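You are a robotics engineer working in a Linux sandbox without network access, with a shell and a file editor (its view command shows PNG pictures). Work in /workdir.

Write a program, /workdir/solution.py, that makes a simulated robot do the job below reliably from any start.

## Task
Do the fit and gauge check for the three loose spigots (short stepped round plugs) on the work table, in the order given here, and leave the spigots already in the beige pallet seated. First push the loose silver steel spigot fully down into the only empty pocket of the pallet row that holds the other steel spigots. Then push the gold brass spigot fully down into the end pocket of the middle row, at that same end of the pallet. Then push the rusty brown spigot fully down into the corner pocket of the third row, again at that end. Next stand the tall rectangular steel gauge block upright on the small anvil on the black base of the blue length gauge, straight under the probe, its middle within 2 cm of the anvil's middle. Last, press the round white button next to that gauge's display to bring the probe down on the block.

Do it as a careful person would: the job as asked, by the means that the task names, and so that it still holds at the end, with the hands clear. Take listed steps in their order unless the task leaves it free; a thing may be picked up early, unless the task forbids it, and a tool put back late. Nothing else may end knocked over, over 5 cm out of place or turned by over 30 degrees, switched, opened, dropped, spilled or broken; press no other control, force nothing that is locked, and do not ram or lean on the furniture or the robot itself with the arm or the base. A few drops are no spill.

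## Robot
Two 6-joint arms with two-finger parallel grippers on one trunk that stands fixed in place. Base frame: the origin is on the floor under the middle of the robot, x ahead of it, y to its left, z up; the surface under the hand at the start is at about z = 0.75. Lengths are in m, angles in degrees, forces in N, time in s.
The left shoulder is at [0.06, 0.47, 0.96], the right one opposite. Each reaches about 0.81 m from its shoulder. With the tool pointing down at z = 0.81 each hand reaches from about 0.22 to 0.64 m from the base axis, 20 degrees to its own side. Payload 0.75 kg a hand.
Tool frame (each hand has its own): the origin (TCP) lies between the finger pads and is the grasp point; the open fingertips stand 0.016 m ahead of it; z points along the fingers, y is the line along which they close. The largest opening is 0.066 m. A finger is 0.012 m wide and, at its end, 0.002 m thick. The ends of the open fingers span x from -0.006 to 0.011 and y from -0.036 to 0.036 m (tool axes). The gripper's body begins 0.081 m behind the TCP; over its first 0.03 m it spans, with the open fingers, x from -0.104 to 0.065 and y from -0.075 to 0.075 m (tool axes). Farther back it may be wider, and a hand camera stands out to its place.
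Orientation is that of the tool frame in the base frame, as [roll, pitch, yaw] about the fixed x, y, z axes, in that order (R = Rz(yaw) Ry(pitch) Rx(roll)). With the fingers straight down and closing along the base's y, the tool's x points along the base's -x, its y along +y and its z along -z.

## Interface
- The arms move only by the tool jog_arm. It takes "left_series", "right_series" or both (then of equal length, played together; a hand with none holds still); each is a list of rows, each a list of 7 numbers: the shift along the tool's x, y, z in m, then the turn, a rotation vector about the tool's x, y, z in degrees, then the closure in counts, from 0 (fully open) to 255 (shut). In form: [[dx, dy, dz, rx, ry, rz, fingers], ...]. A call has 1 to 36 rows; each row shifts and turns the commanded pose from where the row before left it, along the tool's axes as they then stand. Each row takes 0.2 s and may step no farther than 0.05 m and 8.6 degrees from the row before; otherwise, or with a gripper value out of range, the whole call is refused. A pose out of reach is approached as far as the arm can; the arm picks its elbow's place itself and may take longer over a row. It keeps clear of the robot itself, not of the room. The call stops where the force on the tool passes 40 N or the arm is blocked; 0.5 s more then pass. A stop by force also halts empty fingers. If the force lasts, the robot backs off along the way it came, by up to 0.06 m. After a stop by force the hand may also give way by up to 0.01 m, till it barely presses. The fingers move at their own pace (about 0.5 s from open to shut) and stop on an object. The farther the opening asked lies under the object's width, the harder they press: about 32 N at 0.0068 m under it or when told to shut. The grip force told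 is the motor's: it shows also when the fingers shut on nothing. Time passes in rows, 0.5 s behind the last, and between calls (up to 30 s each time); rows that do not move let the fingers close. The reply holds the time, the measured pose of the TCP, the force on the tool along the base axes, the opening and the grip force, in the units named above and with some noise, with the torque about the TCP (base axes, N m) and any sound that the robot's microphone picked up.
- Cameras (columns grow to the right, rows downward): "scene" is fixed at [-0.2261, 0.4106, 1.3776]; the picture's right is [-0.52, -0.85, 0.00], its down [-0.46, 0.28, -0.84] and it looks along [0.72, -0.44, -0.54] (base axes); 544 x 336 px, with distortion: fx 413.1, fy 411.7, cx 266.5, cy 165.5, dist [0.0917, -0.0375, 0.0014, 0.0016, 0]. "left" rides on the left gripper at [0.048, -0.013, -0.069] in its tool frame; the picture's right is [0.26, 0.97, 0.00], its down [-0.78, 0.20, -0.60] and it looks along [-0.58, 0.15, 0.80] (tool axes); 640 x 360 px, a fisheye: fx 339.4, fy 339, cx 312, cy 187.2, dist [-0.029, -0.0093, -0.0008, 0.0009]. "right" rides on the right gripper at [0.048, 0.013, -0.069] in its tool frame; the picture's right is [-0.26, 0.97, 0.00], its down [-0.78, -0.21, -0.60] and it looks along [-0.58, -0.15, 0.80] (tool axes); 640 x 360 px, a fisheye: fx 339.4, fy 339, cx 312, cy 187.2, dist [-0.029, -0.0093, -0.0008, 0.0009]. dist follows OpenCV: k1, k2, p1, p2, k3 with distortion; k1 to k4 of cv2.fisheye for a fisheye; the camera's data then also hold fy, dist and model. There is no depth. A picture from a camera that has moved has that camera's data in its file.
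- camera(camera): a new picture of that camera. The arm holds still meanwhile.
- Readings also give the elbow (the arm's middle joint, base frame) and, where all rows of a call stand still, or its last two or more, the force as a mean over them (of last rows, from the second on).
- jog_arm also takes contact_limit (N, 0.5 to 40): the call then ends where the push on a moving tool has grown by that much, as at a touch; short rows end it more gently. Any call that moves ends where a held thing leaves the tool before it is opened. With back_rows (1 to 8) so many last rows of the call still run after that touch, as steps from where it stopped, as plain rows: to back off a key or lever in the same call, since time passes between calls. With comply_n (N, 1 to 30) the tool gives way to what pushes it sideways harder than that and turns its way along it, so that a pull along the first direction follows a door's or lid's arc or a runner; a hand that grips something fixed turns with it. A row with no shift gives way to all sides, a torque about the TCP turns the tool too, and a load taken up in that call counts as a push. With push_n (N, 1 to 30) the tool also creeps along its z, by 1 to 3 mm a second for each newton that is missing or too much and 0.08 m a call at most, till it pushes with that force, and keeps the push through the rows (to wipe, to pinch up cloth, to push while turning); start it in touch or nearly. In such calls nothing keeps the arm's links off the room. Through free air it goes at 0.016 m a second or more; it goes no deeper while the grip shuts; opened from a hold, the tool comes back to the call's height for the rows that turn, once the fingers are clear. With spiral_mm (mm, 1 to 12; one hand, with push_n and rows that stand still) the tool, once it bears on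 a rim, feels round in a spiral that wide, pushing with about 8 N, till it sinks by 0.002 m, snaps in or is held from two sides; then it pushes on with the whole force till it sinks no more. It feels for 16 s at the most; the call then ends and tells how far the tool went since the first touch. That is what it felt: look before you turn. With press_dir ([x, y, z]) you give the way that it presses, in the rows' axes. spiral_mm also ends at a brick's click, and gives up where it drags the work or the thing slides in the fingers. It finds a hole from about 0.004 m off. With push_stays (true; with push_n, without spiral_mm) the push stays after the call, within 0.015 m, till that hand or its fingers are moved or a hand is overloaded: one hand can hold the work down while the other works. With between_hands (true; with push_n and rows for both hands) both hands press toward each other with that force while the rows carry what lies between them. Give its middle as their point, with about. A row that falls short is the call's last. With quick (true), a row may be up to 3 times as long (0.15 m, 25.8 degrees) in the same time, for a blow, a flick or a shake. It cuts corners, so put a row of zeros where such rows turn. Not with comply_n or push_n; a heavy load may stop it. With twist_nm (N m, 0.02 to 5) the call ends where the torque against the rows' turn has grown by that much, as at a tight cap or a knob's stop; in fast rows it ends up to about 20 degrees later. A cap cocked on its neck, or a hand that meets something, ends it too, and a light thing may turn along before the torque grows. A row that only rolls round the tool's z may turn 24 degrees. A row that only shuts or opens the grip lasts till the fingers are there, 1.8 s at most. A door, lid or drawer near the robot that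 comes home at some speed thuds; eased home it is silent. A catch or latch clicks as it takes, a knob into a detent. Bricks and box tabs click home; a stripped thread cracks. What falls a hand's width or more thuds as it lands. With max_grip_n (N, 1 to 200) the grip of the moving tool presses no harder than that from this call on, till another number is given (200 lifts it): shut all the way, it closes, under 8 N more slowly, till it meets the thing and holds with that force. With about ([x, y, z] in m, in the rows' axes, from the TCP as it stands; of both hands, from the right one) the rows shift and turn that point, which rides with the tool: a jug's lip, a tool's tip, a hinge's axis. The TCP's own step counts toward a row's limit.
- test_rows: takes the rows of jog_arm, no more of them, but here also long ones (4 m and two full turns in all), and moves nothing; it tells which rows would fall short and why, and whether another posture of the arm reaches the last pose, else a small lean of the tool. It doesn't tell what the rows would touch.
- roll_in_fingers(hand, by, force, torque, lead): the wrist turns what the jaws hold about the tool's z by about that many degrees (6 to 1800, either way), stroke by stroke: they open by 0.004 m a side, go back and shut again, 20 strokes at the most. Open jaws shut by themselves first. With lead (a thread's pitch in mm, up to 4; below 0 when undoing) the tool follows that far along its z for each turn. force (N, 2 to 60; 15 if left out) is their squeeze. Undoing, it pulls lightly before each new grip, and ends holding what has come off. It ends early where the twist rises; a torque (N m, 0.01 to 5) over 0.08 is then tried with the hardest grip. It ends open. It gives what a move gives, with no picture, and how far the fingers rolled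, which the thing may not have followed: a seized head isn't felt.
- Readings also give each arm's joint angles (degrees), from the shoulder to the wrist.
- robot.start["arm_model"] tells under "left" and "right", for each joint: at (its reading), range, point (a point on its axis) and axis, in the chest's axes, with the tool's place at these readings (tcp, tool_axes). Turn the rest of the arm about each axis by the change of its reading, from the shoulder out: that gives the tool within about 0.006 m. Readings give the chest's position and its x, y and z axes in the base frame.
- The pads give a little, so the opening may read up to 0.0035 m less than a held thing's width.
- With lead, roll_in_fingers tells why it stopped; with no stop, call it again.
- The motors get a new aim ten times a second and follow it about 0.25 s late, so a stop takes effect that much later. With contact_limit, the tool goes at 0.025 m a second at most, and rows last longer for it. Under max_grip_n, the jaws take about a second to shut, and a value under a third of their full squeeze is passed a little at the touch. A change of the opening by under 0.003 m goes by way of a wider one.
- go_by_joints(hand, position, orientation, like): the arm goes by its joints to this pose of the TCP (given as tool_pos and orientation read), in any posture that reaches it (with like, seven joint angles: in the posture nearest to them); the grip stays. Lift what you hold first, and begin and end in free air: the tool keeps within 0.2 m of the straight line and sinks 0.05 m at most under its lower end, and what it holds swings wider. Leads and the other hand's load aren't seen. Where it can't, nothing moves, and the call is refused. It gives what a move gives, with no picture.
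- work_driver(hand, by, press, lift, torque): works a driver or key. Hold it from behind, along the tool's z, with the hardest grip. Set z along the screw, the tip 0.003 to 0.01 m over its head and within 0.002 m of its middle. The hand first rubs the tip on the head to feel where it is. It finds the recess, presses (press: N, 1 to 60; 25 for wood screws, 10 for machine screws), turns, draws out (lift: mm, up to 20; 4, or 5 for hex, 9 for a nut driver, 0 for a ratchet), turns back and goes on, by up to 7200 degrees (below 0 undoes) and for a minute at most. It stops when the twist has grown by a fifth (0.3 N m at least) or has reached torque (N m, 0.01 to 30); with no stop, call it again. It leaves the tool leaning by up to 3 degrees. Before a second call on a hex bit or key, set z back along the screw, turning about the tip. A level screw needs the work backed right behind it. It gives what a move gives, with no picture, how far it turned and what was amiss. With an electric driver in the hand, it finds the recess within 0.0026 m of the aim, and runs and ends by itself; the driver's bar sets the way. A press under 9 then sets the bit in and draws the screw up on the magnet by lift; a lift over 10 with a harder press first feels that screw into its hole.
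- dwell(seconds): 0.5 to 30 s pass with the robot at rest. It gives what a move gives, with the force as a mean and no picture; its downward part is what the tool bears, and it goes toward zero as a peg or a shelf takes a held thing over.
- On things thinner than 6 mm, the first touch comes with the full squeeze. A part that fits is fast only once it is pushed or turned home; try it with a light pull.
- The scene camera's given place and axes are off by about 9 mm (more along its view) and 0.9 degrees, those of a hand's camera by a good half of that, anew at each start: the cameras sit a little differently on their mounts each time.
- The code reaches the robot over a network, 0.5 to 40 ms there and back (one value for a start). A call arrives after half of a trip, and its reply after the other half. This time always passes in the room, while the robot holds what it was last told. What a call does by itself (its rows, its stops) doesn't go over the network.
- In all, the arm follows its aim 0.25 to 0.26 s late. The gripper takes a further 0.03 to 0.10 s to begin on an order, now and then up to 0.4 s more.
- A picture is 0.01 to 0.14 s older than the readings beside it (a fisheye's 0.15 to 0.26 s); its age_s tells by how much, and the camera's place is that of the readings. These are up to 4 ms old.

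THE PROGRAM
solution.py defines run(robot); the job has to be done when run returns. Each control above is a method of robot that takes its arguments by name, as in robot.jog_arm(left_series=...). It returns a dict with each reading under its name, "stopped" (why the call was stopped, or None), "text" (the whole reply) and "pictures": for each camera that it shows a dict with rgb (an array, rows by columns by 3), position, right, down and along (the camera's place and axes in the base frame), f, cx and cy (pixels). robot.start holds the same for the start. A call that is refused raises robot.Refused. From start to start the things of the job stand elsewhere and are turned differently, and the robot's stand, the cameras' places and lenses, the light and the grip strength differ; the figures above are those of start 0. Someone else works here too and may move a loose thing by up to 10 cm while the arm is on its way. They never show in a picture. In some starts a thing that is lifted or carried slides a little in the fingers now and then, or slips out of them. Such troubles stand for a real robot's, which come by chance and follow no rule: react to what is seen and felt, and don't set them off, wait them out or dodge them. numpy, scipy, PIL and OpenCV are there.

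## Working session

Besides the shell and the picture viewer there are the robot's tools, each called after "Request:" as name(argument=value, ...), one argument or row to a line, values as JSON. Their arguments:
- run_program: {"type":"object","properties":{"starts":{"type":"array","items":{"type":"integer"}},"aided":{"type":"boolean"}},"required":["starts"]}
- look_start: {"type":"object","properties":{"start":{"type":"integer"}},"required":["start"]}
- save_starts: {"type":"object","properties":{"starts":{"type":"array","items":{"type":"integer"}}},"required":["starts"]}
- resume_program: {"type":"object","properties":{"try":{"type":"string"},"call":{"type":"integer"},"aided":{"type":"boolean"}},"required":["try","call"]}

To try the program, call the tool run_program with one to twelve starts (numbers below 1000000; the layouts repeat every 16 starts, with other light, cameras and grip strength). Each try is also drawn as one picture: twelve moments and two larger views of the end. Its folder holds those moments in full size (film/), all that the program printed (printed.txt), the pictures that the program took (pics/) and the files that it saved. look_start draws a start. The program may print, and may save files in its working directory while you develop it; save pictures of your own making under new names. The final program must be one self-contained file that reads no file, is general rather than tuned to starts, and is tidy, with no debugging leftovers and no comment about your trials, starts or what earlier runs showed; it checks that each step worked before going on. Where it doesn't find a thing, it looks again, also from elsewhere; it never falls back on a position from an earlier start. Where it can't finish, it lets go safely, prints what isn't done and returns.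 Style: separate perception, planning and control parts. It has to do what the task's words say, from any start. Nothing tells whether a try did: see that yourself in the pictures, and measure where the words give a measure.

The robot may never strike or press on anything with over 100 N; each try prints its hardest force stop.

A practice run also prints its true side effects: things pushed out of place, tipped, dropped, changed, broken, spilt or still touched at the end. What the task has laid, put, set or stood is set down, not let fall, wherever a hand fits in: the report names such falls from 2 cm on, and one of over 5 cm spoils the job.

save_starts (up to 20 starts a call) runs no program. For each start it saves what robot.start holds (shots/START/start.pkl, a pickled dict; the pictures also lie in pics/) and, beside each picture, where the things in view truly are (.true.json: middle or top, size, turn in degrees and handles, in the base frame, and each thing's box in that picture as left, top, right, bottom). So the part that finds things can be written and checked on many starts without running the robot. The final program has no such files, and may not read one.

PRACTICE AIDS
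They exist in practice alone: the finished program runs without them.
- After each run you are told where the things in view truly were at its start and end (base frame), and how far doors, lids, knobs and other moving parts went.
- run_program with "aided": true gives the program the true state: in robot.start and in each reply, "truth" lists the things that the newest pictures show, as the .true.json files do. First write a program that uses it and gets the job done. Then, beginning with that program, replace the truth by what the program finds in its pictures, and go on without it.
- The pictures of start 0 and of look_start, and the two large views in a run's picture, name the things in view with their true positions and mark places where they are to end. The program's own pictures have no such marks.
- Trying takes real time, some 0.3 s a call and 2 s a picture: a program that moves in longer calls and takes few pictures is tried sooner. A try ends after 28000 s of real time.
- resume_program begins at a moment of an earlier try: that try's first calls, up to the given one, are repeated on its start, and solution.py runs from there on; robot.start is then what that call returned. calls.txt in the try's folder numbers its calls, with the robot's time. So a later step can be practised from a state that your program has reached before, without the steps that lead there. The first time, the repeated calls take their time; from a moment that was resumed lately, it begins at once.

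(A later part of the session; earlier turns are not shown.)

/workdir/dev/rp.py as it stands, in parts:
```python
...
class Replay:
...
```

Request:
run_program(
  starts=[0,2,3,12],
  aided=true,
)

```text
start 0: the program ran to its end; ended at 293 s after 188 calls; force stops 1, the hardest at 40 N; side effects: gauge key is still touched; picture: runs/009_start0/film.png
truly, at the start (base frame, m): steel spigot middle [0.478, 0.162, 0.765], turned 145.0 degrees; fifth front pallet pocket top [0.327, 0.284, 0.767], turned -91.0 degrees; brass spigot middle [0.343, 0.148, 0.765], turned -75.0 degrees; fifth middle pallet pocket top [0.395, 0.283, 0.767], turned -91.0 degrees; rusty spigot middle [0.406, 0.104, 0.765], turned -72.0 degrees; fifth back pallet pocket top [0.489, 0.281, 0.767], turned -91.0 degrees; gauge block middle [0.329, 0.036, 0.775], turned -71.0 degrees; gauge anvil top [0.7, 0.165, 0.785], turned -90.0 degrees; white measure button middle [0.606, 0.13, 0.776], slid to -0.0 (shut 0.0, open 0.004); steel spigot middle [0.326, 0.356, 0.783], turned -89.0 degrees; steel spigot middle [0.331, 0.428, 0.783], turned -91.0 degrees; parts pallet middle [0.43, 0.426, 0.765], turned -91.0 degrees; steel spigot middle [0.333, 0.499, 0.783], turned -91.0 degrees; red stop button middle [0.615, -0.05, 0.814], slid to -0.0 (shut 0.0, open 0.004); green wheel button middle [0.615, 0.005, 0.814], slid to -0.0 (shut 0.0, open 0.004); gauge probe middle [0.7, 0.165, 0.975], slid to 0.0 (shut 0.0, open 0.11)
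truly, at the end (base frame, m): steel spigot middle [0.326, 0.285, 0.783], turned 147.0 degrees; fifth front pallet pocket top [0.327, 0.284, 0.767], turned -91.0 degrees; brass spigot middle [0.395, 0.284, 0.783], turned -80.0 degrees; fifth middle pallet pocket top [0.395, 0.283, 0.767], turned -91.0 degrees; rusty spigot middle [0.491, 0.28, 0.783], turned -70.0 degrees; fifth back pallet pocket top [0.489, 0.281, 0.767], turned -91.0 degrees; gauge block middle [0.699, 0.161, 0.81], turned -96.0 degrees; gauge anvil top [0.7, 0.165, 0.785], turned -90.0 degrees; white measure button middle [0.606, 0.13, 0.773], slid to 0.003 (shut 0.0, open 0.004); green wheel button middle [0.615, 0.005, 0.814], slid to -0.0 (shut 0.0, open 0.004); red stop button middle [0.615, -0.05, 0.814], slid to -0.0 (shut 0.0, open 0.004); blue cycle button middle [0.615, -0.105, 0.814], slid to -0.0 (shut 0.0, open 0.004); yellow reset button middle [0.674, -0.105, 0.814], slid to -0.0 (shut 0.0, open 0.004); third table drawer middle [0.42, 0.026, 0.63], slid to 0.0 (shut 0.0, open 0.34); vice jaw middle [0.289, -0.54, 0.82], slid to 0.0 (shut 0.0, open 0.08); vice screw bar middle [0.215, -0.54, 0.796], turned to 0.0 degrees (shut 0.0, open 200.0)
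truly, parts that move: white measure button slides from 0 (shut) to 4 (open) mm: -0 at the start, -0 to 3 on the way, 3 at the end; red stop button slides from 0 (shut) to 4 (open) mm: -0 at the start, -0 to -0 on the way, -0 at the end; green wheel button slides from 0 (shut) to 4 (open) mm: -0 at the start, -0 to -0 on the way, -0 at the end; gauge probe slides from 0 (shut) to 110 (open) mm: 0 at the start, 0 to 0 on the way, 0 at the end; vice jaw slides from 0 (shut) to 80 (open) mm: 0 at the start, 0 to 0 on the way, 0 at the end; vice screw bar turns from 0 (shut) to 200 (open) degrees: 0 at the start, 0 to 0 on the way, 0 at the end; second table drawer slides from 0 (shut) to 340 (open) mm: 0 at the start, 0 to 0 on the way, 0 at the end; blue cycle button slides from 0 (shut) to 4 (open) mm: -0 at the start, -0 to -0 on the way, -0 at the end
032] 0.0271895480422215
    [173] drive l n=1 head [0 0 0 0 0 0] err [ 0.05 -0.22  0.38  0.11 -0.23 -0.  ] mm [-0.4  0.5  0.4] F [-15.8, 10.7, 2.2]
    [175] drive l n=7 head [-1 -1  1  0  0  0] err [ 0.03 -0.45 -0.09 -1.4   0.61  1.49] mm [-0.4  0.9  3.7] F [19.5, -13.1, -7.7]
  [176 left]
placed 0.19 0.84 [-0.0005  0.0006  0.0018]
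    [179] drive l n=24 head [-1  1 -1  1  1 -1] err [ 0.02 -0.35 -0.57 -1.08 -0.25  0.96] mm [ 2.8 -4.1  8.5] F [-23.8, 13.3, 1.4]
  [180 left]
    [181] drive l n=4 head [0 1 1 0 0 0] err [ 0.12  0.11 -0.35 -1.54 -0.16  2.01] mm [ 1.1 -2.7  1.8] F [3.3, -1.3, 3.7]
    [182] drive l n=1 head [ 1  1 -1 -1 -1  1] err [ 0.05 -0.33  0.31 -1.48 -0.28  1.76] mm [-0.8 -2.2  2.7] F [-19.2, 10.0, 2.8]
    [183] drive l n=1 head [-1 -1  0  0  0  0] err [-0.01  0.04 -0.06  0.13  0.05 -0.23] mm [ 0.1  0.1 -0.2] F [7.4, -4.0, -6.7]
  [184 left]
    [185] drive l n=1 head [ 1  1  1 -1  1  1] err [ 0.11  0.12  0.04 -0.92 -0.04  1.32] mm [-0.5 -0.4 -1.2] F [-1.8, 1.0, 4.0]
    [186] drive l n=1 head [ 1  1  1 -1 -1  1] err [-0.14  0.03 -0.04  0.69  0.07 -0.64] mm [-0.3 -0.  -0.4] F [0.4, -0.3, 4.8]
  [187 left]
  [188] sound heard click
Traceback (most recent call last):
  File "solution.py", line 1596, in run
    _run(rec)
    ~~~~^^^^^
  File "solution.py", line 1553, in run
    Job(robot).run()
    ~~~~~~~~~~~~~~^^
  File "solution.py", line 1547, in run
    self.press()
    ~~~~~~~~~~^^
  File "solution.py", line 1531, in press
    arm.push_down(FINGERTIP, button - 0.004 * UP, 6.0)
    ~~~~~~~~~~~~~^^^^^^^^^^^^^^^^^^^^^^^^^^^^^^^^^^^^^
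  File "solution.py", line 1246, in push_down
    self.slide(point, goal - depth * UP, push=force, free=False)
    ~~~~~~~~~~^^^^^^^^^^^^^^^^^^^^^^^^^^^^^^^^^^^^^^^^^^^^^^^^^^
  File "solution.py", line 1228, in slide
    self.drive(targets, **options)
    ~~~~~~~~~~^^^^^^^^^^^^^^^^^^^^
  File "solution.py", line 1587, in _drive2
    _drive(self, targets, *a, **k)
    ~~~~~~^^^^^^^^^^^^^^^^^^^^^^^^
  File "solution.py", line 1206, in drive
    self.play([forward(self.hand, command) for command in commands[1:]])
    ~~~~~~~~~^^^^^^^^^^^^^^^^^^^^^^^^^^^^^^^^^^^^^^^^^^^^^^^^^^^^^^^^^^^
  File "solution.py", line 1195, in play
    raise Setback(f"the {self.hand} arm stopped: {trouble}")
<run_path>.Setback: the left arm stopped: stopped in row 5 (left hand): the force on the tool passed its limit at 40 N (the readings are from after the stop); the commanded pose is now the measured one

calls 188 cpu 33 wall 601

start 2: the program ran to its end; ended at 432 s after 270 calls; force stops 0; side effects: none; picture: runs/009_start2/film.png
truly, at the start (base frame, m): steel spigot middle [0.394, -0.167, 0.765], turned -29.0 degrees; fifth front pallet pocket top [0.335, 0.011, 0.767], turned -90.0 degrees; brass spigot middle [0.301, -0.179, 0.765], turned -46.0 degrees; fifth middle pallet pocket top [0.403, 0.011, 0.767], turned -90.0 degrees; rusty spigot middle [0.31, -0.273, 0.765], turned 32.0 degrees; fifth back pallet pocket top [0.497, 0.011, 0.767], turned -90.0 degrees; gauge block middle [0.481, -0.164, 0.775], turned -112.0 degrees; gauge anvil top [0.7, -0.235, 0.785], turned -90.0 degrees; white measure button middle [0.606, -0.27, 0.776], slid to -0.0 (shut 0.0, open 0.004); steel spigot middle [0.335, 0.083, 0.783], turned -90.0 degrees; steel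 spigot middle [0.335, 0.155, 0.783], turned -90.0 degrees; steel spigot middle [0.335, 0.227, 0.783], turned -90.0 degrees; parts pallet middle [0.435, 0.155, 0.765], turned -90.0 degrees; steel spigot middle [0.335, 0.299, 0.783], turned -90.0 degrees; gauge probe middle [0.7, -0.235, 0.975], slid to 0.0 (shut 0.0, open 0.11); green wheel button middle [0.615, -0.395, 0.814], slid to -0.0 (shut 0.0, open 0.004)
truly, at the end (base frame, m): steel spigot middle [0.335, 0.012, 0.783], turned -18.0 degrees; fifth front pallet pocket top [0.335, 0.011, 0.767], turned -90.0 degrees; brass spigot middle [0.402, 0.01, 0.783], turned -41.0 degrees; fifth middle pallet pocket top [0.403, 0.011, 0.767], turned -90.0 degrees; rusty spigot middle [0.499, 0.014, 0.787], turned -7.0 degrees; fifth back pallet pocket top [0.497, 0.011, 0.767], turned -90.0 degrees; gauge block middle [0.698, -0.234, 0.81], turned -90.0 degrees; gauge anvil top [0.7, -0.235, 0.785], turned -90.0 degrees; white measure button middle [0.606, -0.27, 0.776], slid to -0.0 (shut 0.0, open 0.004); steel spigot middle [0.335, 0.299, 0.783], turned -90.0 degrees; steel spigot middle [0.335, 0.227, 0.783], turned -90.0 degrees; red stop button middle [0.615, -0.45, 0.814], slid to -0.0 (shut 0.0, open 0.004); blue cycle button middle [0.615, -0.505, 0.814], slid to -0.0 (shut 0.0, open 0.004)
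truly, parts that move: white measure button slides from 0 (shut) to 4 (open) mm: -0 at the start, -0 to 4 on the way, -0 at the end; gauge probe slides from 0 (shut) to 110 (open) mm: 0 at the start, 0 to 38.4 on the way, 0 at the end; green wheel button slides from 0 (shut) to 4 (open) mm: -0 at the start, -0 to -0 on the way, -0 at the end; red stop button slides from 0 (shut) to 4 (open) mm: -0 at the start, -0 to -0 on the way, -0 at the end; blue cycle button slides from 0 (shut) to 4 (open) mm: -0 at the start, -0 to -0 on the way, -0 at the end; second table drawer slides from 0 (shut) to 340 (open) mm: 0 at the start, 0 to 0 on the way, 0 at the end; third table drawer slides from 0 (shut) to 340 (open) mm: 0 at the start, 0 to 0 on the way, 0 at the end; yellow reset button slides from 0 (shut) to 4 (open) mm: -0 at the start, -0 to -0 on the way, -0 at the end
rr [-0.04 -0.01  0.3  -0.12 -0.05  0.19] mm [-0.9 -1.1 -1.8] F [14.6, 8.0, -11.0]
    [244] drive r n=1 head [-1  1  1  0  0  0] err [ 0.02  0.11  0.03 -0.2  -0.03  0.11] mm [-0.2  0.  -1.3] F [1.3, 0.8, 1.0]
down [0.0002 0.0001 0.0033] [1.3, 0.8, 1.0]
    [245] drive r n=1 head [ 0  1 -1  0  0  0] err [ 0.11  0.23 -0.19 -0.4   0.38  0.65] mm [-0.2 -0.1 -1.4] F [-7.2, -1.2, 9.5]
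pushed [0.0003 0.0002 0.0005]
  [246 right]
held fit 0.83 0.63 [-0.     -0.0001  0.     -0.0019  0.0002  0.0026] 0.0348
pushed seen [0.0004 0.0021 0.0004] 0.1658554280673405
    [247] drive r n=1 head [0 0 0 0 0 0] err [ 0.28  0.27 -0.46 -0.19  0.47  0.09] mm [-0.1  2.1 -0.3] F [2.1, 0.7, 0.1]
    [249] drive r n=7 head [ 1 -1  1  0  0  0] err [-0.01 -0.51 -0.24  0.44 -0.23 -0.6 ] mm [1.9 2.  6.9] F [18.2, 9.0, -8.1]
  [250 right]
placed 0.64 0.60 [0.0022 0.001  0.0003]
    [252] drive r n=29 head [-1  1 -1  1  1 -1] err [ 0.02 -0.08 -0.85  0.08 -0.02 -0.27] mm [4.4 2.5 6. ] F [-17.7, -8.4, 1.4]
  [253 right]
    [254] drive r n=5 head [-1  1  1  0  0  0] err [-0.04 -0.13 -0.35  0.08 -0.34 -0.23] mm [3.1 1.5 3.8] F [2.6, 2.7, 5.8]
    [255] drive r n=1 head [ 0 -1 -1  0  0  0] err [ 0.11  0.12  0.33 -0.5   0.11  0.48] mm [-2.3 -0.7 -3. ] F [-1.9, -1.3, -8.2]
    [256] drive r n=1 head [0 1 1 0 0 0] err [-0.06  0.08 -0.08  0.35  0.05 -0.53] mm [ 0.  -0.2 -0.6] F [4.2, 2.4, 5.4]
  [257 right]
    [258] drive r n=1 head [ 1  1 -1  0  0  0] err [-0.    0.15 -0.31  0.51  0.11 -0.68] mm [ 0.7  0.9 -0.1] F [-9.0, -4.3, 5.2]
    [259] drive r n=1 head [ 1  1 -1  0  0  0] err [ 0.09 -0.14  0.01 -0.11 -0.03  0.12] mm [0.1 1.  1.4] F [-15.8, -8.2, 3.6]
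    [260] drive r n=1 head [ 1 -1  0  0  0  0] err [-0.07  0.07  0.23 -0.27 -0.31  0.35] mm [-0.3 -1.  -1.5] F [3.2, 0.5, -8.6]
  [261 right]
  [262] sound heard click
    [262] drive r n=2 head [-1  1 -1  0  0  0] err [-0.06  0.81 -0.51  0.12 -0.16 -0.26] mm [ 1.2  0.3 -5. ] F [-27.7, -11.2, 22.1]
pushed [-0.0011 -0.0002  0.004 ]
press [-0.0011 -0.0002  0.    ] [-27.7, -11.2, 22.1]
  [263 right]
    [264] drive r n=7 head [ 0 -1  1  0  0  0] err [-0.1   0.01  0.09  0.12 -0.13 -0.38] mm [ 0.  -0.7 -0.5] F [17.4, 8.1, -5.7]
  [265 right]
    [267] drive r n=8 head [-1 -1 -1  1  1 -1] err [ 0.05 -0.11  0.47 -0.05 -0.6  -0.03] mm [-0.4  0.2 -1.2] F [-3.4, 0.2, -10.0]
  [268 right]
    [269] drive r n=25 head [-1 -1  1  0  1 -1] err [ 0.09  0.46 -0.23 -0.05  0.66  0.28] mm [-0.6  0.2 -0.4] F [10.5, 1.4, 6.7]
  [270 scene]
calls 270 cpu 48 wall 888

start 3: the program ran to its end; ended at 330 s after 197 calls; force stops 0; side effects: none; picture: runs/009_start3/film.png
truly, at the start (base frame, m): steel spigot middle [0.358, -0.215, 0.765], turned 106.0 degrees; fifth front pallet pocket top [0.285, -0.116, 0.767], turned -90.0 degrees; brass spigot middle [0.253, -0.295, 0.765], turned 121.0 degrees; fifth middle pallet pocket top [0.353, -0.116, 0.767], turned -90.0 degrees; rusty spigot middle [0.329, -0.354, 0.765], turned 152.0 degrees; fifth back pallet pocket top [0.447, -0.116, 0.767], turned -90.0 degrees; gauge block middle [0.389, -0.336, 0.775], turned -1.0 degrees; gauge anvil top [0.65, -0.285, 0.785], turned -90.0 degrees; white measure button middle [0.556, -0.32, 0.776], slid to -0.0 (shut 0.0, open 0.004); green wheel button middle [0.565, -0.445, 0.814], slid to -0.0 (shut 0.0, open 0.004); red stop button middle [0.565, -0.5, 0.814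], slid to -0.0 (shut 0.0, open 0.004); blue cycle button middle [0.565, -0.555, 0.814], slid to -0.0 (shut 0.0, open 0.004); gauge probe middle [0.65, -0.285, 0.975], slid to 0.0 (shut 0.0, open 0.11); hatch switch middle [0.565, -0.625, 0.822], turned to 0.0 degrees (shut 0.0, open 90.0); yellow reset button middle [0.624, -0.555, 0.814], slid to -0.0 (shut 0.0, open 0.004); steel spigot middle [0.285, 0.172, 0.783], turned -90.0 degrees
truly, at the end (base frame, m): steel spigot middle [0.282, -0.116, 0.783], turned 105.0 degrees; fifth front pallet pocket top [0.285, -0.116, 0.767], turned -90.0 degrees; brass spigot middle [0.352, -0.115, 0.783], turned 130.0 degrees; fifth middle pallet pocket top [0.353, -0.116, 0.767], turned -90.0 degrees; rusty spigot middle [0.445, -0.118, 0.783], turned 160.0 degrees; fifth back pallet pocket top [0.447, -0.116, 0.767], turned -90.0 degrees; gauge block middle [0.645, -0.283, 0.81], turned -12.0 degrees; gauge anvil top [0.65, -0.285, 0.785], turned -90.0 degrees; white measure button middle [0.556, -0.32, 0.776], slid to -0.0 (shut 0.0, open 0.004); green wheel button middle [0.565, -0.445, 0.814], slid to -0.0 (shut 0.0, open 0.004); red stop button middle [0.565, -0.5, 0.814], slid to -0.0 (shut 0.0, open 0.004); blue cycle button middle [0.565, -0.555, 0.814], slid to -0.0 (shut 0.0, open 0.004); steel spigot middle [0.285, 0.172, 0.783], turned -90.0 degrees; hatch switch middle [0.565, -0.625, 0.822], turned to 0.0 degrees (shut 0.0, open 90.0)
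truly, parts that move: white measure button slides from 0 (shut) to 4 (open) mm: -0 at the start, -0 to 4 on the way, -0 at the end; green wheel button slides from 0 (shut) to 4 (open) mm: -0 at the start, -0 to -0 on the way, -0 at the end; red stop button slides from 0 (shut) to 4 (open) mm: -0 at the start, -0 to -0 on the way, -0 at the end; blue cycle button slides from 0 (shut) to 4 (open) mm: -0 at the start, -0 to -0 on the way, -0 at the end; gauge probe slides from 0 (shut) to 110 (open) mm: 0 at the start, 0 to 39.6 on the way, 0 at the end; hatch switch turns from 0 (shut) to 90 (open) degrees: 0 at the start, 0 to 0 on the way, 0 at the end; yellow reset button slides from 0 (shut) to 4 (open) mm: -0 at the start, -0 to -0 on the way, -0 at the end; third table drawer slides from 0 (shut) to 340 (open) mm: 0 at the start, 0 to 0 on the way, 0 at the end
[0.7 1.4 1.7] F [6.8, 5.3, -13.9]
    [169] drive r n=1 head [ 1 -1 -1  0  0  0] err [ 0.11  0.02  0.1  -0.45  0.06  0.45] mm [-0.4  0.7 -0.1] F [-3.0, -2.3, -11.9]
  [170 right]
held fit 0.83 0.73 [ 0.     -0.     -0.     -0.0008 -0.0001 -0.0007] 0.0297
line up [] [-0.0014  0.0004 -0.0007] 0.5934595225076328
    [171] drive r n=1 head [-1  1 -1  0  0  0] err [ 0.09  0.06  0.22 -0.95 -0.12  1.1 ] mm [-0.2  0.8 -0.6] F [-11.1, -5.9, 3.2]
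down [ 0.0002 -0.0008  0.0027] [-11.1, -5.9, 3.2]
    [172] drive r n=1 head [ 1  1 -1  0  0  0] err [ 0.03  0.15 -0.19  1.11  0.03 -0.48] mm [-0.9  0.4 -2.1] F [-11.0, -6.4, 12.1]
pushed [ 0.0011 -0.0006  0.001 ]
  [173 right]
held fit 0.87 0.73 [-0.0002  0.      0.0001  0.0001  0.0043  0.0003] 0.0297
pushed seen [-0.0009  0.0004  0.0002] 1.0557885599694306
    [174] drive r n=1 head [0 0 0 0 0 0] err [ 0.19 -0.07  0.43 -0.93 -0.04  1.19] mm [-1.3  1.2 -0.5] F [18.5, 7.6, -1.2]
    [176] drive r n=7 head [ 1 -1  1  0  0  0] err [-0.08 -0.21 -0.73  0.62 -0.13 -0.77] mm [3.5 1.9 5.3] F [15.2, 8.5, -9.6]
  [177 right]
placed 0.73 0.54 [ 0.0009  0.0024 -0.0007]
    [181] drive r n=45 head [ 1  1 -1 -1  1  1] err [-0.   -0.28 -0.62  0.17 -0.15  0.07] mm [4.4 1.6 5.6] F [-19.3, -5.2, 0.9]
  [182 right]
    [183] drive r n=5 head [0 1 1 0 0 0] err [ 0.03  0.   -0.11 -0.49 -0.35  0.19] mm [ 2.  -0.8  0.4] F [3.7, 1.4, 5.6]
    [184] drive r n=1 head [-1  1 -1  0  0  0] err [-0.02 -0.11  0.23 -0.02 -0.07  0.2 ] mm [-0.8 -0.4 -0.1] F [-18.7, -3.4, 3.1]
  [185 right]
    [186] drive r n=1 head [ 1  1 -1 -1  0  1] err [ 0.08  0.14  0.17  0.05 -0.29 -0.19] mm [-0.6  0.7 -2. ] F [-10.2, -2.6, 4.8]
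    [187] drive r n=1 head [ 1  1 -1  0  0  0] err [ 0.08 -0.03 -0.06 -0.02  0.12  0.23] mm [-0.2  0.7  0.5] F [-11.5, -3.5, 4.0]
  [188 right]
  [189] sound heard click
    [189] drive r n=2 head [ 0  1 -1  0  0  0] err [-0.03  0.7  -0.56  0.27 -0.47 -0.2 ] mm [ 2.9  1.1 -3.5] F [-17.7, -4.9, 17.4]
pushed [-0.003  -0.0011  0.0024]
press [-0.003  -0.0011 -0.0016] [-17.7, -4.9, 17.4]
  [190 right]
    [191] drive r n=7 head [ 0 -1  1  0  0  0] err [-0.17 -0.24  0.4   0.48 -0.41 -0.57] mm [-0.2 -0.3  0.4] F [21.7, 5.6, -4.7]
  [192 right]
    [194] drive r n=24 head [ 1 -1  1 -1 -1 -1] err [-0.03  0.11 -0.07 -0.12 -0.45  0.18] mm [ 1.9  0.1 -0.3] F [16.7, 6.1, -4.2]
  [195 right]
    [196] drive r n=21 head [-1 -1  1  1  1  0] err [ 0.21  0.33 -0.05 -0.23  0.03  0.07] mm [ 0.8 -0.1 -0.8] F [8.7, 0.7, 4.7]
  [197 scene]
calls 197 cpu 31 wall 659

start 12: the program ran to its end; ended at 322 s after 193 calls; force stops 0; side effects: none; picture: runs/009_start12/film.png
truly, at the start (base frame, m): steel spigot middle [0.403, -0.332, 0.765], turned 105.0 degrees; fifth front pallet pocket top [0.276, -0.167, 0.767], turned -91.0 degrees; brass spigot middle [0.297, -0.266, 0.765], turned -180.0 degrees; fifth middle pallet pocket top [0.344, -0.168, 0.767], turned -91.0 degrees; rusty spigot middle [0.287, -0.353, 0.765], turned 75.0 degrees; fifth back pallet pocket top [0.438, -0.17, 0.767], turned -91.0 degrees; gauge block middle [0.481, -0.368, 0.775], turned 31.0 degrees; gauge anvil top [0.65, -0.285, 0.785], turned -90.0 degrees; white measure button middle [0.556, -0.32, 0.776], slid to -0.0 (shut 0.0, open 0.004); green wheel button middle [0.565, -0.445, 0.814], slid to -0.0 (shut 0.0, open 0.004); gauge probe middle [0.65, -0.285, 0.975], slid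 to 0.0 (shut 0.0, open 0.11); red stop button middle [0.565, -0.5, 0.814], slid to -0.0 (shut 0.0, open 0.004); blue cycle button middle [0.565, -0.555, 0.814], slid to -0.0 (shut 0.0, open 0.004); first table drawer middle [0.37, 0.516, 0.63], slid to 0.0 (shut 0.0, open 0.34); hatch switch middle [0.565, -0.625, 0.822], turned to 0.0 degrees (shut 0.0, open 90.0); yellow reset button middle [0.624, -0.555, 0.814], slid to -0.0 (shut 0.0, open 0.004)
truly, at the end (base frame, m): steel spigot middle [0.274, -0.168, 0.783], turned 130.0 degrees; fifth front pallet pocket top [0.276, -0.166, 0.767], turned -91.0 degrees; brass spigot middle [0.343, -0.169, 0.783], turned 178.0 degrees; fifth middle pallet pocket top [0.344, -0.168, 0.767], turned -91.0 degrees; rusty spigot middle [0.437, -0.171, 0.783], turned 75.0 degrees; fifth back pallet pocket top [0.438, -0.171, 0.767], turned -91.0 degrees; gauge block middle [0.645, -0.288, 0.81], turned 77.0 degrees; gauge anvil top [0.65, -0.285, 0.785], turned -90.0 degrees; white measure button middle [0.556, -0.32, 0.776], slid to -0.0 (shut 0.0, open 0.004); green wheel button middle [0.565, -0.445, 0.814], slid to -0.0 (shut 0.0, open 0.004); red stop button middle [0.565, -0.5, 0.814], slid to -0.0 (shut 0.0, open 0.004); blue cycle button middle [0.565, -0.555, 0.814], slid to -0.0 (shut 0.0, open 0.004); hatch switch middle [0.565, -0.625, 0.822], turned to 0.0 degrees (shut 0.0, open 90.0); gauge probe middle [0.65, -0.285, 0.975], slid to 0.0 (shut 0.0, open 0.11)
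truly, parts that move: white measure button slides from 0 (shut) to 4 (open) mm: -0 at the start, -0 to 4 on the way, -0 at the end; green wheel button slides from 0 (shut) to 4 (open) mm: -0 at the start, -0 to -0 on the way, -0 at the end; gauge probe slides from 0 (shut) to 110 (open) mm: 0 at the start, 0 to 37.8 on the way, 0 at the end; red stop button slides from 0 (shut) to 4 (open) mm: -0 at the start, -0 to -0 on the way, -0 at the end; blue cycle button slides from 0 (shut) to 4 (open) mm: -0 at the start, -0 to -0 on the way, -0 at the end; first table drawer slides from 0 (shut) to 340 (open) mm: 0 at the start, 0 to 0 on the way, 0 at the end; hatch switch turns from 0 (shut) to 90 (open) degrees: 0 at the start, 0 to 0 on the way, 0 at the end; yellow reset button slides from 0 (shut) to 4 (open) mm: -0 at the start, -0 to -0 on the way, -0 at the end
0045] 0.0348
line up [] [ 0.0008 -0.0016  0.0006] 0.4264311853816295
    [165] drive r n=1 head [ 1  1 -1  0  0  0] err [ 0.06  0.06 -0.03  0.52  0.34 -0.63] mm [-0.9 -0.6 -0.9] F [-11.4, -4.1, 1.6]
down [0.0011 0.0008 0.0029] [-11.4, -4.1, 1.6]
    [166] drive r n=1 head [-1  1  1  0  0  0] err [-0.03  0.04 -0.14  0.37 -0.06 -0.49] mm [ 0.3  0.2 -0.1] F [-0.1, 0.9, 8.8]
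pushed [-0.0002 -0.0001 -0.0008]
  [167 right]
held fit 0.81 0.77 [-0.0001  0.0001  0.      0.0026  0.002  -0.0029] 0.0348
pushed seen [-0.0001 -0.0021 -0.0006] 0.6086337244914605
    [168] drive r n=1 head [0 0 0 0 0 0] err [-0.1   0.01  0.04 -0.12  0.16 -0.07] mm [ 0.2 -1.6 -0.1] F [3.3, 3.2, -1.6]
    [170] drive r n=7 head [ 1 -1  1  0  0  0] err [ 0.24  0.07 -0.53 -0.25 -0.02  0.27] mm [2.2 3.8 2.7] F [10.3, 6.1, -8.2]
  [171 right]
placed 0.77 0.56 [ 0.0001 -0.0021  0.0017]
    [175] drive r n=44 head [ 1  1 -1 -1  1  1] err [-0.04 -0.39 -0.42 -0.01  0.1   0.58] mm [2.9 0.3 5.6] F [-18.1, -4.1, 0.0]
  [176 right]
    [177] drive r n=4 head [1 1 1 0 0 0] err [-0.02  0.01  0.03 -0.5   0.06  0.58] mm [-0.3 -1.5 -0.5] F [4.3, 1.3, 6.1]
    [178] drive r n=1 head [-1  0  1  0  0  0] err [ 0.12 -0.    0.11 -0.04 -0.04  0.22] mm [-0.8  0.9 -0.5] F [1.7, 1.1, -0.6]
    [179] drive r n=1 head [1 0 1 0 0 0] err [ 0.1   0.03 -0.02 -0.02  0.08  0.02] mm [-0.5  0.8 -0.2] F [10.2, 2.2, 0.5]
  [180 right]
    [181] drive r n=1 head [ 1  1  0 -1  0  1] err [-0.04 -0.24  0.06 -0.01  0.16  0.15] mm [-0.2 -0.4  1.8] F [-17.2, -4.0, 2.2]
    [182] drive r n=1 head [-1 -1  1  0  0  0] err [ 0.04 -0.24  0.2  -0.03 -0.13 -0.11] mm [-0.2  0.2  1.3] F [14.6, 3.5, -6.7]
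    [183] drive r n=1 head [ 1 -1  1  0  0  0] err [ 0.03 -0.12  0.06  0.03 -0.02 -0.12] mm [-0.1  0.3  0.8] F [12.5, 1.9, -8.3]
  [184 right]
  [185] sound heard click
    [185] drive r n=2 head [ 1  1 -1  0  0  0] err [ 0.06  0.38 -0.29 -0.1  -0.07 -0.03] mm [ 0.8  0.4 -2.1] F [-19.6, -6.0, 16.6]
pushed [-0.0008 -0.0004  0.0011]
press [-0.0008 -0.0004 -0.0029] [-19.6, -6.0, 16.6]
  [186 right]
    [187] drive r n=7 head [ 0 -1  1  0  0  0] err [ 0.07  0.08 -0.05 -0.18  0.25  0.03] mm [-0.8  0.1 -0.7] F [17.7, 3.5, -5.5]
  [188 right]
    [190] drive r n=24 head [ 1 -1  1 -1 -1 -1] err [ 0.16  0.19 -0.15 -0.41 -0.1   0.67] mm [ 0.8  0.5 -0.7] F [11.8, 2.9, -4.5]
  [191 right]
    [192] drive r n=20 head [-1 -1  1  0  1 -1] err [ 0.21  0.24  0.07  0.46 -0.11  0.26] mm [ 0.7  2.4 -1.1] F [10.5, 0.6, 5.5]
  [193 scene]
calls 193 cpu 39 wall 671
```

```bash
cd /workdir/dev; cat > pv.py <<'EOF'
"""pv.py RUN call call ... : montage of the pictures taken at these calls (my numbering)"""
import sys; from rp import *
r=Replay(sys.argv[1]); keys=sorted(r.files)
calls=[int(a) for a in sys.argv[2:]]
ims=[]
for c in calls:
    i=keys[c] if c<0 else c-1
    im=cv2.imread(r.files[i]); im=cv2.resize(im,(640,360)); im=np.clip((im/255.)**.8*255,0,255).astype(np.uint8); cv2.putText(im,str(i+1),(5,20),0,.6,(0,255,255),2); ims.append(im)
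if len(ims)%2: ims.append(ims[0]*0)
cv2.imwrite('../v/m.png',np.vstack([np.hstack(ims[i:i+2]) for i in range(0,len(ims),2)]))
EOF
python pv.py 009_start3 173 177 188 190 192 195; tail -22 ../runs/009_start3/calls.txt | tr '\n' ';'
```

```text
176 285.0 s jog_arm;177 285.0 s camera;178 286.8 s jog_arm;179 294.7 s jog_arm;180 302.4 s jog_arm;181 305.0 s jog_arm;182 305.0 s camera;183 307.3 s jog_arm;184 308.6 s jog_arm;185 308.6 s camera;186 310.1 s jog_arm;187 311.2 s jog_arm;188 311.2 s camera;189 312.9 s jog_arm;190 312.9 s camera;191 315.6 s jog_arm;192 315.6 s camera;193 318.5 s jog_arm;194 324.7 s jog_arm;195 324.8 s camera;196 330.3 s jog_arm;197 330.3 s camera;
```

View /workdir/v/m.png

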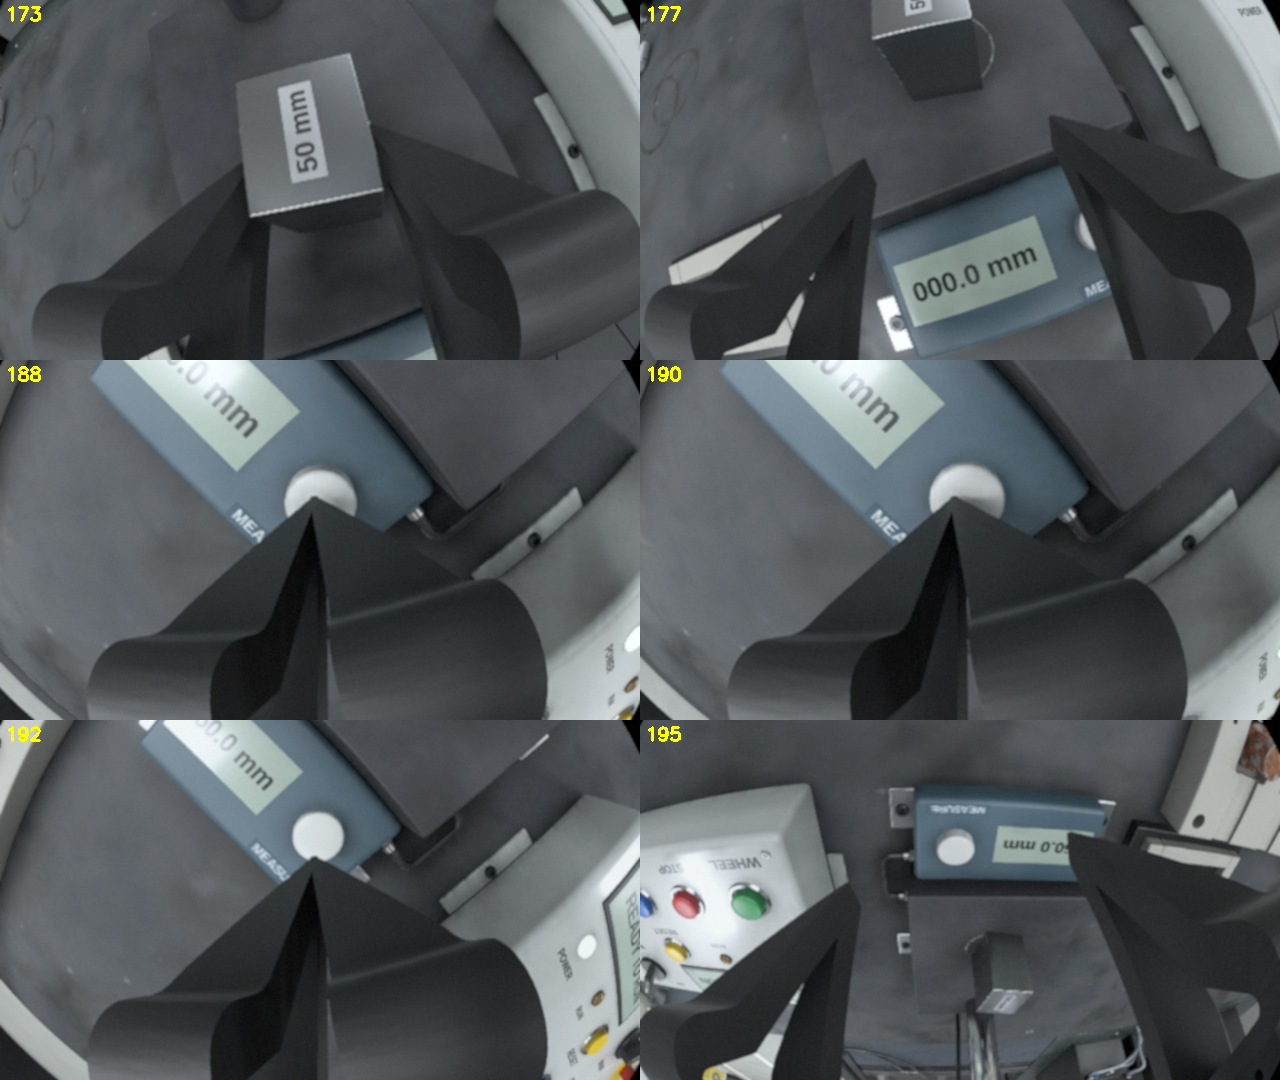

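```bash
cd /workdir; ls -ld --time-style=full-iso runs/009*/printed.txt runs/009*/film; grep -n -v "drive" runs/009_start2/printed.txt | cut -c1-170 | sed -n '1,400p' | grep -v "^[0-9]*:  \[" | head -120
```

```text
drwxr-xr-x 2 agent agent  4096 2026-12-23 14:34:10.344932376 +0000 runs/009_start0/film
-rw-r--r-- 1 agent agent 20942 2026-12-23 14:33:23.724934470 +0000 runs/009_start0/printed.txt
drwxr-xr-x 2 agent agent  4096 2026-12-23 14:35:13.352929547 +0000 runs/009_start12/film
-rw-r--r-- 1 agent agent 19782 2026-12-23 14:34:33.352931343 +0000 runs/009_start12/printed.txt
drwxr-xr-x 2 agent agent  4096 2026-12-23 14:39:00.600919341 +0000 runs/009_start2/film
-rw-r--r-- 1 agent agent 25082 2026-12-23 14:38:14.136921428 +0000 runs/009_start2/printed.txt
drwxr-xr-x 2 agent agent  4096 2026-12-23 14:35:04.684929936 +0000 runs/009_start3/film
-rw-r--r-- 1 agent agent 19190 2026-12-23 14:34:24.588931737 +0000 runs/009_start3/printed.txt
14:fingers 0.9899919000340657
16:scene parts {'steel spigot': array([ 0.3964, -0.1684,  0.75  ]), 'brass spigot': array([ 0.3034, -0.1804,  0.75  ]), 'gauge block': array([ 0.4834, -0.1656,  0.75  ]),
21:{(0, 0): [0.14], (0, 1): [0.46, 0.58], (0, 2): [0.61, 0.63, 0.53, 0.7], (0, 3): [0.7, 0.66, 0.76], (0, 4): [0.82, 0.74]}
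22:grasp steel spigot right 0.9945286030772842 True
34:fingers 0.9916044091337384
37:inspect 0.72 1.00 [ 0.0013  0.0022  0.0021 -0.0006  0.0006  0.    ]
40:inspect 0.68 1.00 [-0.0006  0.0001  0.0022  0.0016  0.0023 -0.    ]
43:inspect 0.57 0.97 [ 0.0002 -0.0001  0.0019 -0.      0.0012  0.    ]
44:gap 0.0293 23.9
47:held fit 0.61 0.67 [ 0.0013  0.0007 -0.0016 -0.0071 -0.0104 -0.0002] 0.0293
50:held fit 0.72 0.65 [-0.0004 -0.0004  0.0003 -0.0132  0.012   0.0002] 0.0293
51:line up ['pallet'] [0.0017 0.0019 0.0085] 0.5088284125257424
57:held fit 0.75 0.65 [ 0.0002 -0.     -0.     -0.0041 -0.0044 -0.    ] 0.0293
58:line up ['pallet'] [ 0.0008 -0.0006 -0.0005] 1.0345798576284544
60:down [0.0011 0.001  0.0026] [-11.6, -23.1, 0.6]
62:pushed [0.0009 0.0016 0.0003]
64:held fit 0.70 0.64 [-0.0008 -0.0004  0.0007 -0.0254  0.0249  0.0009] 0.0293
65:pushed seen [0.0007 0.0008 0.001 ] 1.7506662140902716
69:placed 0.57 1.00 [-0.0006  0.0007  0.0026]
70:grasp brass spigot right 0.7840822403442149 True
73:inspect 0.85 0.96 [ 0.0016  0.0031  0.0001 -0.0004  0.0016  0.    ]
80:inspect 0.04 1.00 [-0.0015 -0.0002 -0.0004  0.0001  0.      0.    ]
81:SETBACK the brass spigot isn't where it was
87:grasp brass spigot right 0.7505917858935597 True
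90:inspect 0.80 0.86 [-0.0002 -0.0003  0.0011  0.0011  0.0005  0.    ]
94:inspect 0.75 1.00 [-0.0006  0.0003  0.0012 -0.0014  0.0019  0.    ]
97:inspect 0.79 1.00 [-0.      0.0004  0.0014 -0.0006  0.0003  0.    ]
98:SETBACK the brass spigot isn't where it was
104:grasp brass spigot right 1.688697574654731 True
107:inspect 0.87 0.86 [-0.0002  0.0006  0.     -0.001   0.0017  0.    ]
112:inspect 0.76 1.00 [-0.0003 -0.0002  0.0001  0.0003  0.0004  0.    ]
115:inspect 0.70 0.99 [ 0.      0.0004  0.     -0.0008  0.0013  0.    ]
116:SETBACK the brass spigot isn't where it was
122:grasp brass spigot right 1.6576124612729428 True
125:inspect 0.88 0.90 [-0.0004  0.0006  0.0002  0.0001  0.0025 -0.    ]
129:inspect 0.77 1.00 [ 0.0001  0.0004 -0.0001 -0.0003  0.0008  0.    ]
132:inspect 0.72 1.00 [-0.0002  0.     -0.0001 -0.0002 -0.0003 -0.    ]
133:SETBACK the brass spigot isn't where it was
139:grasp brass spigot right 1.5097380877407691 True
142:inspect 0.79 0.86 [-0.001  -0.0005  0.0009  0.0002 -0.0005  0.    ]
145:inspect 0.80 1.00 [-0.0002  0.0005  0.0011  0.0005  0.0025  0.    ]
150:inspect 0.73 0.99 [ 0.0005  0.0001  0.0006  0.0002 -0.0013  0.    ]
152:gap 0.0293 24.0
155:held fit 0.76 0.63 [-0.0002  0.0001 -0.0012 -0.024   0.0095 -0.0002] 0.0293
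158:held fit 0.72 0.64 [ 0.0011  0.0009  0.      0.029  -0.0229 -0.0003] 0.0293
159:line up ['pallet'] [0.0047 0.0006 0.0076] 2.126282076208602
164:held fit 0.73 0.64 [-0.0007 -0.0009  0.0006 -0.0303 -0.0363  0.0002] 0.0293
165:line up ['pallet'] [-0.0006 -0.0007 -0.0001] 3.05468635969805
167:down [-0.0019 -0.0019  0.0011] [-15.8, -22.6, 1.5]
169:pushed [-0.002  -0.0019  0.0008]
171:held fit 0.69 0.64 [ 0.0005  0.0002  0.      0.0163 -0.0096 -0.0008] 0.0293
172:pushed seen [-0.0006 -0.002   0.0008] 2.5474666098059218
176:placed 0.72 0.90 [-0.0001 -0.0016  0.0009]
177:grasp rusty spigot right 1.886104759804452 True
180:inspect -0.00 0.67 [ 0.0006 -0.0005  0.      0.0001 -0.0003 -0.    ]
181:SETBACK the rusty spigot isn't where it was
189:grasp rusty spigot right 2.0518984907779796 True
192:inspect 0.61 0.53 [-0.0009 -0.0021  0.0045  0.0006 -0.0002  0.    ]
195:inspect 0.64 1.00 [ 0.0006  0.003   0.0007 -0.0003  0.0002 -0.    ]
196:SETBACK the rusty spigot isn't where it was
202:grasp rusty spigot right 2.841420532644494 True
205:inspect 0.69 0.62 [-0.0004 -0.0023  0.0038  0.0001 -0.0011  0.    ]
208:inspect 0.63 1.00 [ 0.0012  0.0026  0.0005  0.0006 -0.0004  0.    ]
209:SETBACK the rusty spigot isn't where it was
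215:grasp rusty spigot right 2.9075346316455573 True
218:inspect 0.65 0.67 [-0.0011  0.0005  0.0005 -0.0001 -0.0006  0.    ]
221:inspect 0.66 1.00 [-0.0008  0.0005  0.0005 -0.0007 -0.0002 -0.    ]
225:inspect 0.63 1.00 [ 0.0005 -0.0002  0.0011 -0.0004 -0.0006 -0.    ]
226:gap 0.0293 23.9
229:held fit 0.64 0.65 [-0.0006 -0.0003 -0.0006 -0.0161 -0.0084  0.0001] 0.0293
232:held fit 0.65 0.66 [-0.     -0.0009  0.0012  0.0102  0.0053  0.0001] 0.0293
233:line up ['pallet'] [ 0.0005 -0.0007  0.0099] 0.8885698956221584
239:held fit 0.62 0.66 [-0.     -0.0002  0.0002 -0.0005  0.0027 -0.    ] 0.0293
240:line up ['pallet'] [0.0011 0.0005 0.0002] 1.002065879092315
245:held fit 0.63 0.66 [ 0.0001  0.     -0.      0.0017 -0.0043 -0.0001] 0.0293
246:line up ['pallet'] [ 0.001  -0.0001 -0.0005] 1.0002044140917887
248:down [0.0038 0.0023 0.0099] [-16.2, -16.4, 4.7]
250:pushed [0.0025 0.0015 0.0081]
252:held fit 0.74 0.63 [ 0.0003  0.0014  0.0004  0.0533 -0.024  -0.0002] 0.0295
253:pushed seen [0.0046 0.0027 0.008 ] 4.659235697268281
257:placed 0.18 0.70 [-0.0001  0.0007  0.0005]
258:grasp gauge block right 3.688011307267564 True
261:inspect 0.70 1.00 [-0.0006  0.0016 -0.0003  0.0005  0.0031  0.0065]
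264:inspect 0.69 1.00 [-0.0002  0.0001 -0.0016  0.0006  0.0037 -0.0087]
267:inspect 0.68 0.94 [ 0.0002  0.      0.      0.0015  0.0013 -0.0046]
270:gap 0.0348 23.8
273:held fit 0.80 0.64 [-0.0005 -0.0001 -0.      0.006  -0.0017  0.0049] 0.0348
276:held fit 0.86 0.63 [ 0.0001 -0.     -0.0001 -0.0012 -0.0056  0.0046] 0.0348
277:line up [] [0.0049 0.0046 0.0151] 1.4987876775138826
282:held fit 0.81 0.63 [-0.0002  0.0001  0.0001  0.0004  0.0033 -0.0029] 0.0348
283:line up [] [-0.0001  0.0024  0.0004] 0.5208534414115045
287:held fit 0.82 0.63 [ 0.      0.0001 -0.      0.0009 -0.0011  0.0006] 0.0348
288:line up [] [-0.0003  0.002  -0.0001] 0.1657606946304941
293:held fit 0.83 0.62 [-0.0002  0.      0.      0.001   0.0053 -0.0009] 0.0348
294:line up [] [0.0005 0.0022 0.0006] 0.3653570822235854
297:held fit 0.82 0.63 [ 0.0002 -0.0002 -0.0001 -0.0034 -0.0052  0.0039] 0.0348
298:line up [] [0.0005 0.0024 0.0006] 0.5389781078575362
303:held fit 0.85 0.63 [-0.      0.0001 -0.      0.0034  0.0002 -0.0018] 0.0348
304:line up [] [-0.0006  0.0033 -0.0013] 0.24357072300035967
309:down [0.0002 0.0001 0.0033] [1.3, 0.8, 1.0]
311:pushed [0.0003 0.0002 0.0005]
313:held fit 0.83 0.63 [-0.     -0.0001  0.     -0.0019  0.0002  0.0026] 0.0348
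314:pushed seen [0.0004 0.0021 0.0004] 0.1658554280673405
318:placed 0.64 0.60 [0.0022 0.001  0.0003]
331:pushed [-0.0011 -0.0002  0.004 ]
332:press [-0.0011 -0.0002  0.    ] [-27.7, -11.2, 22.1]
340:calls 270 cpu 48 wall 888
```

```bash
cd /workdir; sed -n '72,98p;176,196p;238,257p' runs/009_start2/printed.txt | cut -c1-170; grep -o "^  \[[0-9]* right\]" runs/009_start2/printed.txt | tr -d '\n '
```

```text
  [65 right]
inspect 0.85 0.96 [ 0.0016  0.0031  0.0001 -0.0004  0.0016  0.    ]
    [66] drive r n=7 head [0 1 1 0 0 0] err [ 0.12  0.03 -0.22 -0.83  0.25  0.73] mm [0.8 0.2 0.5] F [3.3, 3.1, 7.4]
    [67] drive r n=1 head [ 1  1 -1 -1  1  1] err [ 0.04 -0.06 -0.2  -0.14  0.02  0.16] mm [1.  1.3 1.2] F [-3.7, -6.3, 1.9]
    [68] drive r n=1 head [ 0 -1 -1  0  0  0] err [ 0.02  0.13  0.   -0.14 -0.52  0.23] mm [ 1.   1.  -0.5] F [-1.8, -1.7, -8.7]
    [69] drive r n=1 head [-1  1 -1  0  0  0] err [ 0.39 -0.13  0.07 -0.01  0.03  0.03] mm [-2.1  1.5  0.6] F [-9.1, -8.3, 4.5]
    [70] drive r n=1 head [ 1 -1  1  0  0  0] err [-0.03 -0.04  0.01  0.32 -0.08 -0.39] mm [-0.   0.5  0.3] F [9.2, 9.7, -6.1]
  [71 right]
inspect 0.04 1.00 [-0.0015 -0.0002 -0.0004  0.0001  0.      0.    ]
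SETBACK the brass spigot isn't where it was
  [72 right]
  [73 scene]
    [74] drive r n=7 head [ 0 -1  1  0  0  0] err [-0.07 -0.12  0.24 -0.03  0.19 -0.08] mm [-1.  -1.9 -0.6] F [9.6, 10.2, -6.0]
    [76] drive r n=6 head [ 1 -1 -1 -1  1  1] err [ 0.03  0.33 -0.09  0.12 -0.07 -0.08] mm [-0.2  0.6 -1.6] F [-0.3, -3.5, -9.5]
  [77 right]
grasp brass spigot right 0.7505917858935597 True
    [79] drive r n=8 head [-1  1 -1  1 -1 -1] err [-0.04 -0.01  0.29 -0.52 -0.13  0.55] mm [ 0.  -2.2 -1.3] F [-10.3, -9.1, 2.1]
  [80 right]
inspect 0.80 0.86 [-0.0002 -0.0003  0.0011  0.0011  0.0005  0.    ]
    [81] drive r n=7 head [0 1 1 0 0 0] err [-0.05  0.16 -0.14 -0.33  0.34  0.54] mm [ 0.2 -1.2 -0.8] F [2.8, 4.7, 6.3]
    [82] drive r n=1 head [-1  1  1  0  0  0] err [-0.02 -0.16  0.05  0.07 -0.06 -0.22] mm [0.2 0.2 1. ] F [-0.4, 1.8, 5.1]
  [83 right]
inspect 0.75 1.00 [-0.0006  0.0003  0.0012 -0.0014  0.0019  0.    ]
    [84] drive r n=3 head [ 1  1 -1  0  0  0] err [-0.1   0.07 -0.08  0.52  0.29 -0.71] mm [-0.6 -0.2 -0.3] F [-9.7, -10.8, 3.8]
  [85 right]
inspect 0.79 1.00 [-0.      0.0004  0.0014 -0.0006  0.0003  0.    ]
SETBACK the brass spigot isn't where it was
placed 0.72 0.90 [-0.0001 -0.0016  0.0009]
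grasp rusty spigot right 1.886104759804452 True
    [148] drive r n=23 head [-1 -1  1  1 -1 -1] err [-0.13  0.48 -0.76 -0.11  0.12 -0.19] mm [ 3.7  1.3 -0.1] F [13.2, 9.3, -5.0]
  [149 right]
inspect -0.00 0.67 [ 0.0006 -0.0005  0.      0.0001 -0.0003 -0.    ]
SETBACK the rusty spigot isn't where it was
  [150 right]
  [151 scene]
    [152] drive r n=7 head [ 0 -1  1  0  0  0] err [ 0.01 -0.1   0.16 -0.36  0.29  0.52] mm [-1.6 -1.4 -0.7] F [13.8, 9.3, -3.0]
    [154] drive r n=14 head [ 1  1 -1 -1  1  1] err [-0.14  0.05 -0.78  0.16  0.49 -0.16] mm [2.4 1.8 3.1] F [-9.9, -10.7, -1.0]
  [155 right]
    [157] drive r n=8 head [-1 -1  1  0 -1  1] err [ 0.06  0.33 -0.32  0.19  0.18  0.21] mm [ 0.2  1.3 -0.4] F [8.5, 9.6, -1.3]
  [158 right]
grasp rusty spigot right 2.0518984907779796 True
    [160] drive r n=18 head [-1  1  1  1 -1 -1] err [0.03 0.14 0.12 0.08 0.02 0.42] mm [-1.2 -0.1 -1.1] F [-0.2, 1.2, 3.9]
  [161 right]
inspect 0.61 0.53 [-0.0009 -0.0021  0.0045  0.0006 -0.0002  0.    ]
    [162] drive r n=6 head [1 1 1 0 0 0] err [ 0.07 -0.02  0.2   0.01 -0.31 -0.2 ] mm [-0.6 -0.6 -0.7] F [4.3, -0.6, 5.9]
  [163 right]
inspect 0.64 1.00 [ 0.0006  0.003   0.0007 -0.0003  0.0002 -0.    ]
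SETBACK the rusty spigot isn't where it was
  [198 right]
held fit 0.62 0.66 [-0.     -0.0002  0.0002 -0.0005  0.0027 -0.    ] 0.0293
line up ['pallet'] [0.0011 0.0005 0.0002] 1.002065879092315
    [199] drive r n=1 head [ 1 -1  1  0  0  0] err [-0.03  0.17  0.11  0.14  0.25 -0.18] mm [-1.2 -1.2 -2.9] F [17.6, 17.8, -5.6]
    [200] drive r n=1 head [0 1 1 0 0 0] err [ 0.01 -0.06  0.34 -0.22 -0.07 -0.02] mm [-0.5 -1.3 -1.5] F [4.1, 5.8, 4.1]
    [201] drive r n=1 head [-1 -1  1  0  0  0] err [ 0.1   0.   -0.1  -0.34  0.06  0.32] mm [-0.   0.3  0.4] F [18.8, 20.9, -6.6]
  [202 right]
held fit 0.63 0.66 [ 0.0001  0.     -0.      0.0017 -0.0043 -0.0001] 0.0293
line up ['pallet'] [ 0.001  -0.0001 -0.0005] 1.0002044140917887
    [203] drive r n=2 head [ 1  1 -1  0  0  0] err [ 0.02  0.71 -0.24  0.18  0.9  -0.04] mm [-3.2 -2.  -7.8] F [-16.2, -16.4, 4.7]
down [0.0038 0.0023 0.0099] [-16.2, -16.4, 4.7]
    [204] drive r n=2 head [1 1 1 0 0 0] err [-0.06  0.85 -0.13  0.43  0.21  0.07] mm [-2.  -1.4 -9. ] F [11.3, 11.0, 19.7]
pushed [0.0025 0.0015 0.0081]
  [205 right]
held fit 0.74 0.63 [ 0.0003  0.0014  0.0004  0.0533 -0.024  -0.0002] 0.0295
pushed seen [0.0046 0.0027 0.008 ] 4.659235697268281
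    [206] drive r n=1 head [0 0 0 0 0 0] err [-0.01  0.13 -0.1  -0.16 -0.55 -0.4 ] mm [ 1.7  0.9 -0.1] F [-16.5, -17.4, -1.3]
    [208] drive r n=7 head [ 0 -1  1  0  0  0] err [ 0.02 -0.58 -0.01 -0.32  0.08  0.25] mm [1.  0.3 6.4] F [21.3, 21.4, -4.5]
  [209 right]
placed 0.18 0.70 [-0.0001  0.0007  0.0005]
[30right][32right][34right][36right][38right][41right][43right][45right][48right][50right][55right][58right][62right][65right][71right][72right][77right][80right][83right][85right][86right][91right][94right][98right][100right][101right][106right][109right][112right][114right][115right][120right][123right][125right][129right][133right][135right][139right][142right][146right][149right][150right][155right][158right][161right][163right][164right][169right][172right][174right][175right][180right][183right][185right][188right][191right][193right][198right][202right][205right][209right][212right][214right][216right][221right][223right][227right][230right][234right][236right][240right][246right][250right][253right][257right][261right][263right][265right][268right]
```

```bash
cd /workdir/dev; python pv.py 009_start2 65 71 85 149 163 202 205 209
```

```text
(no output)
```

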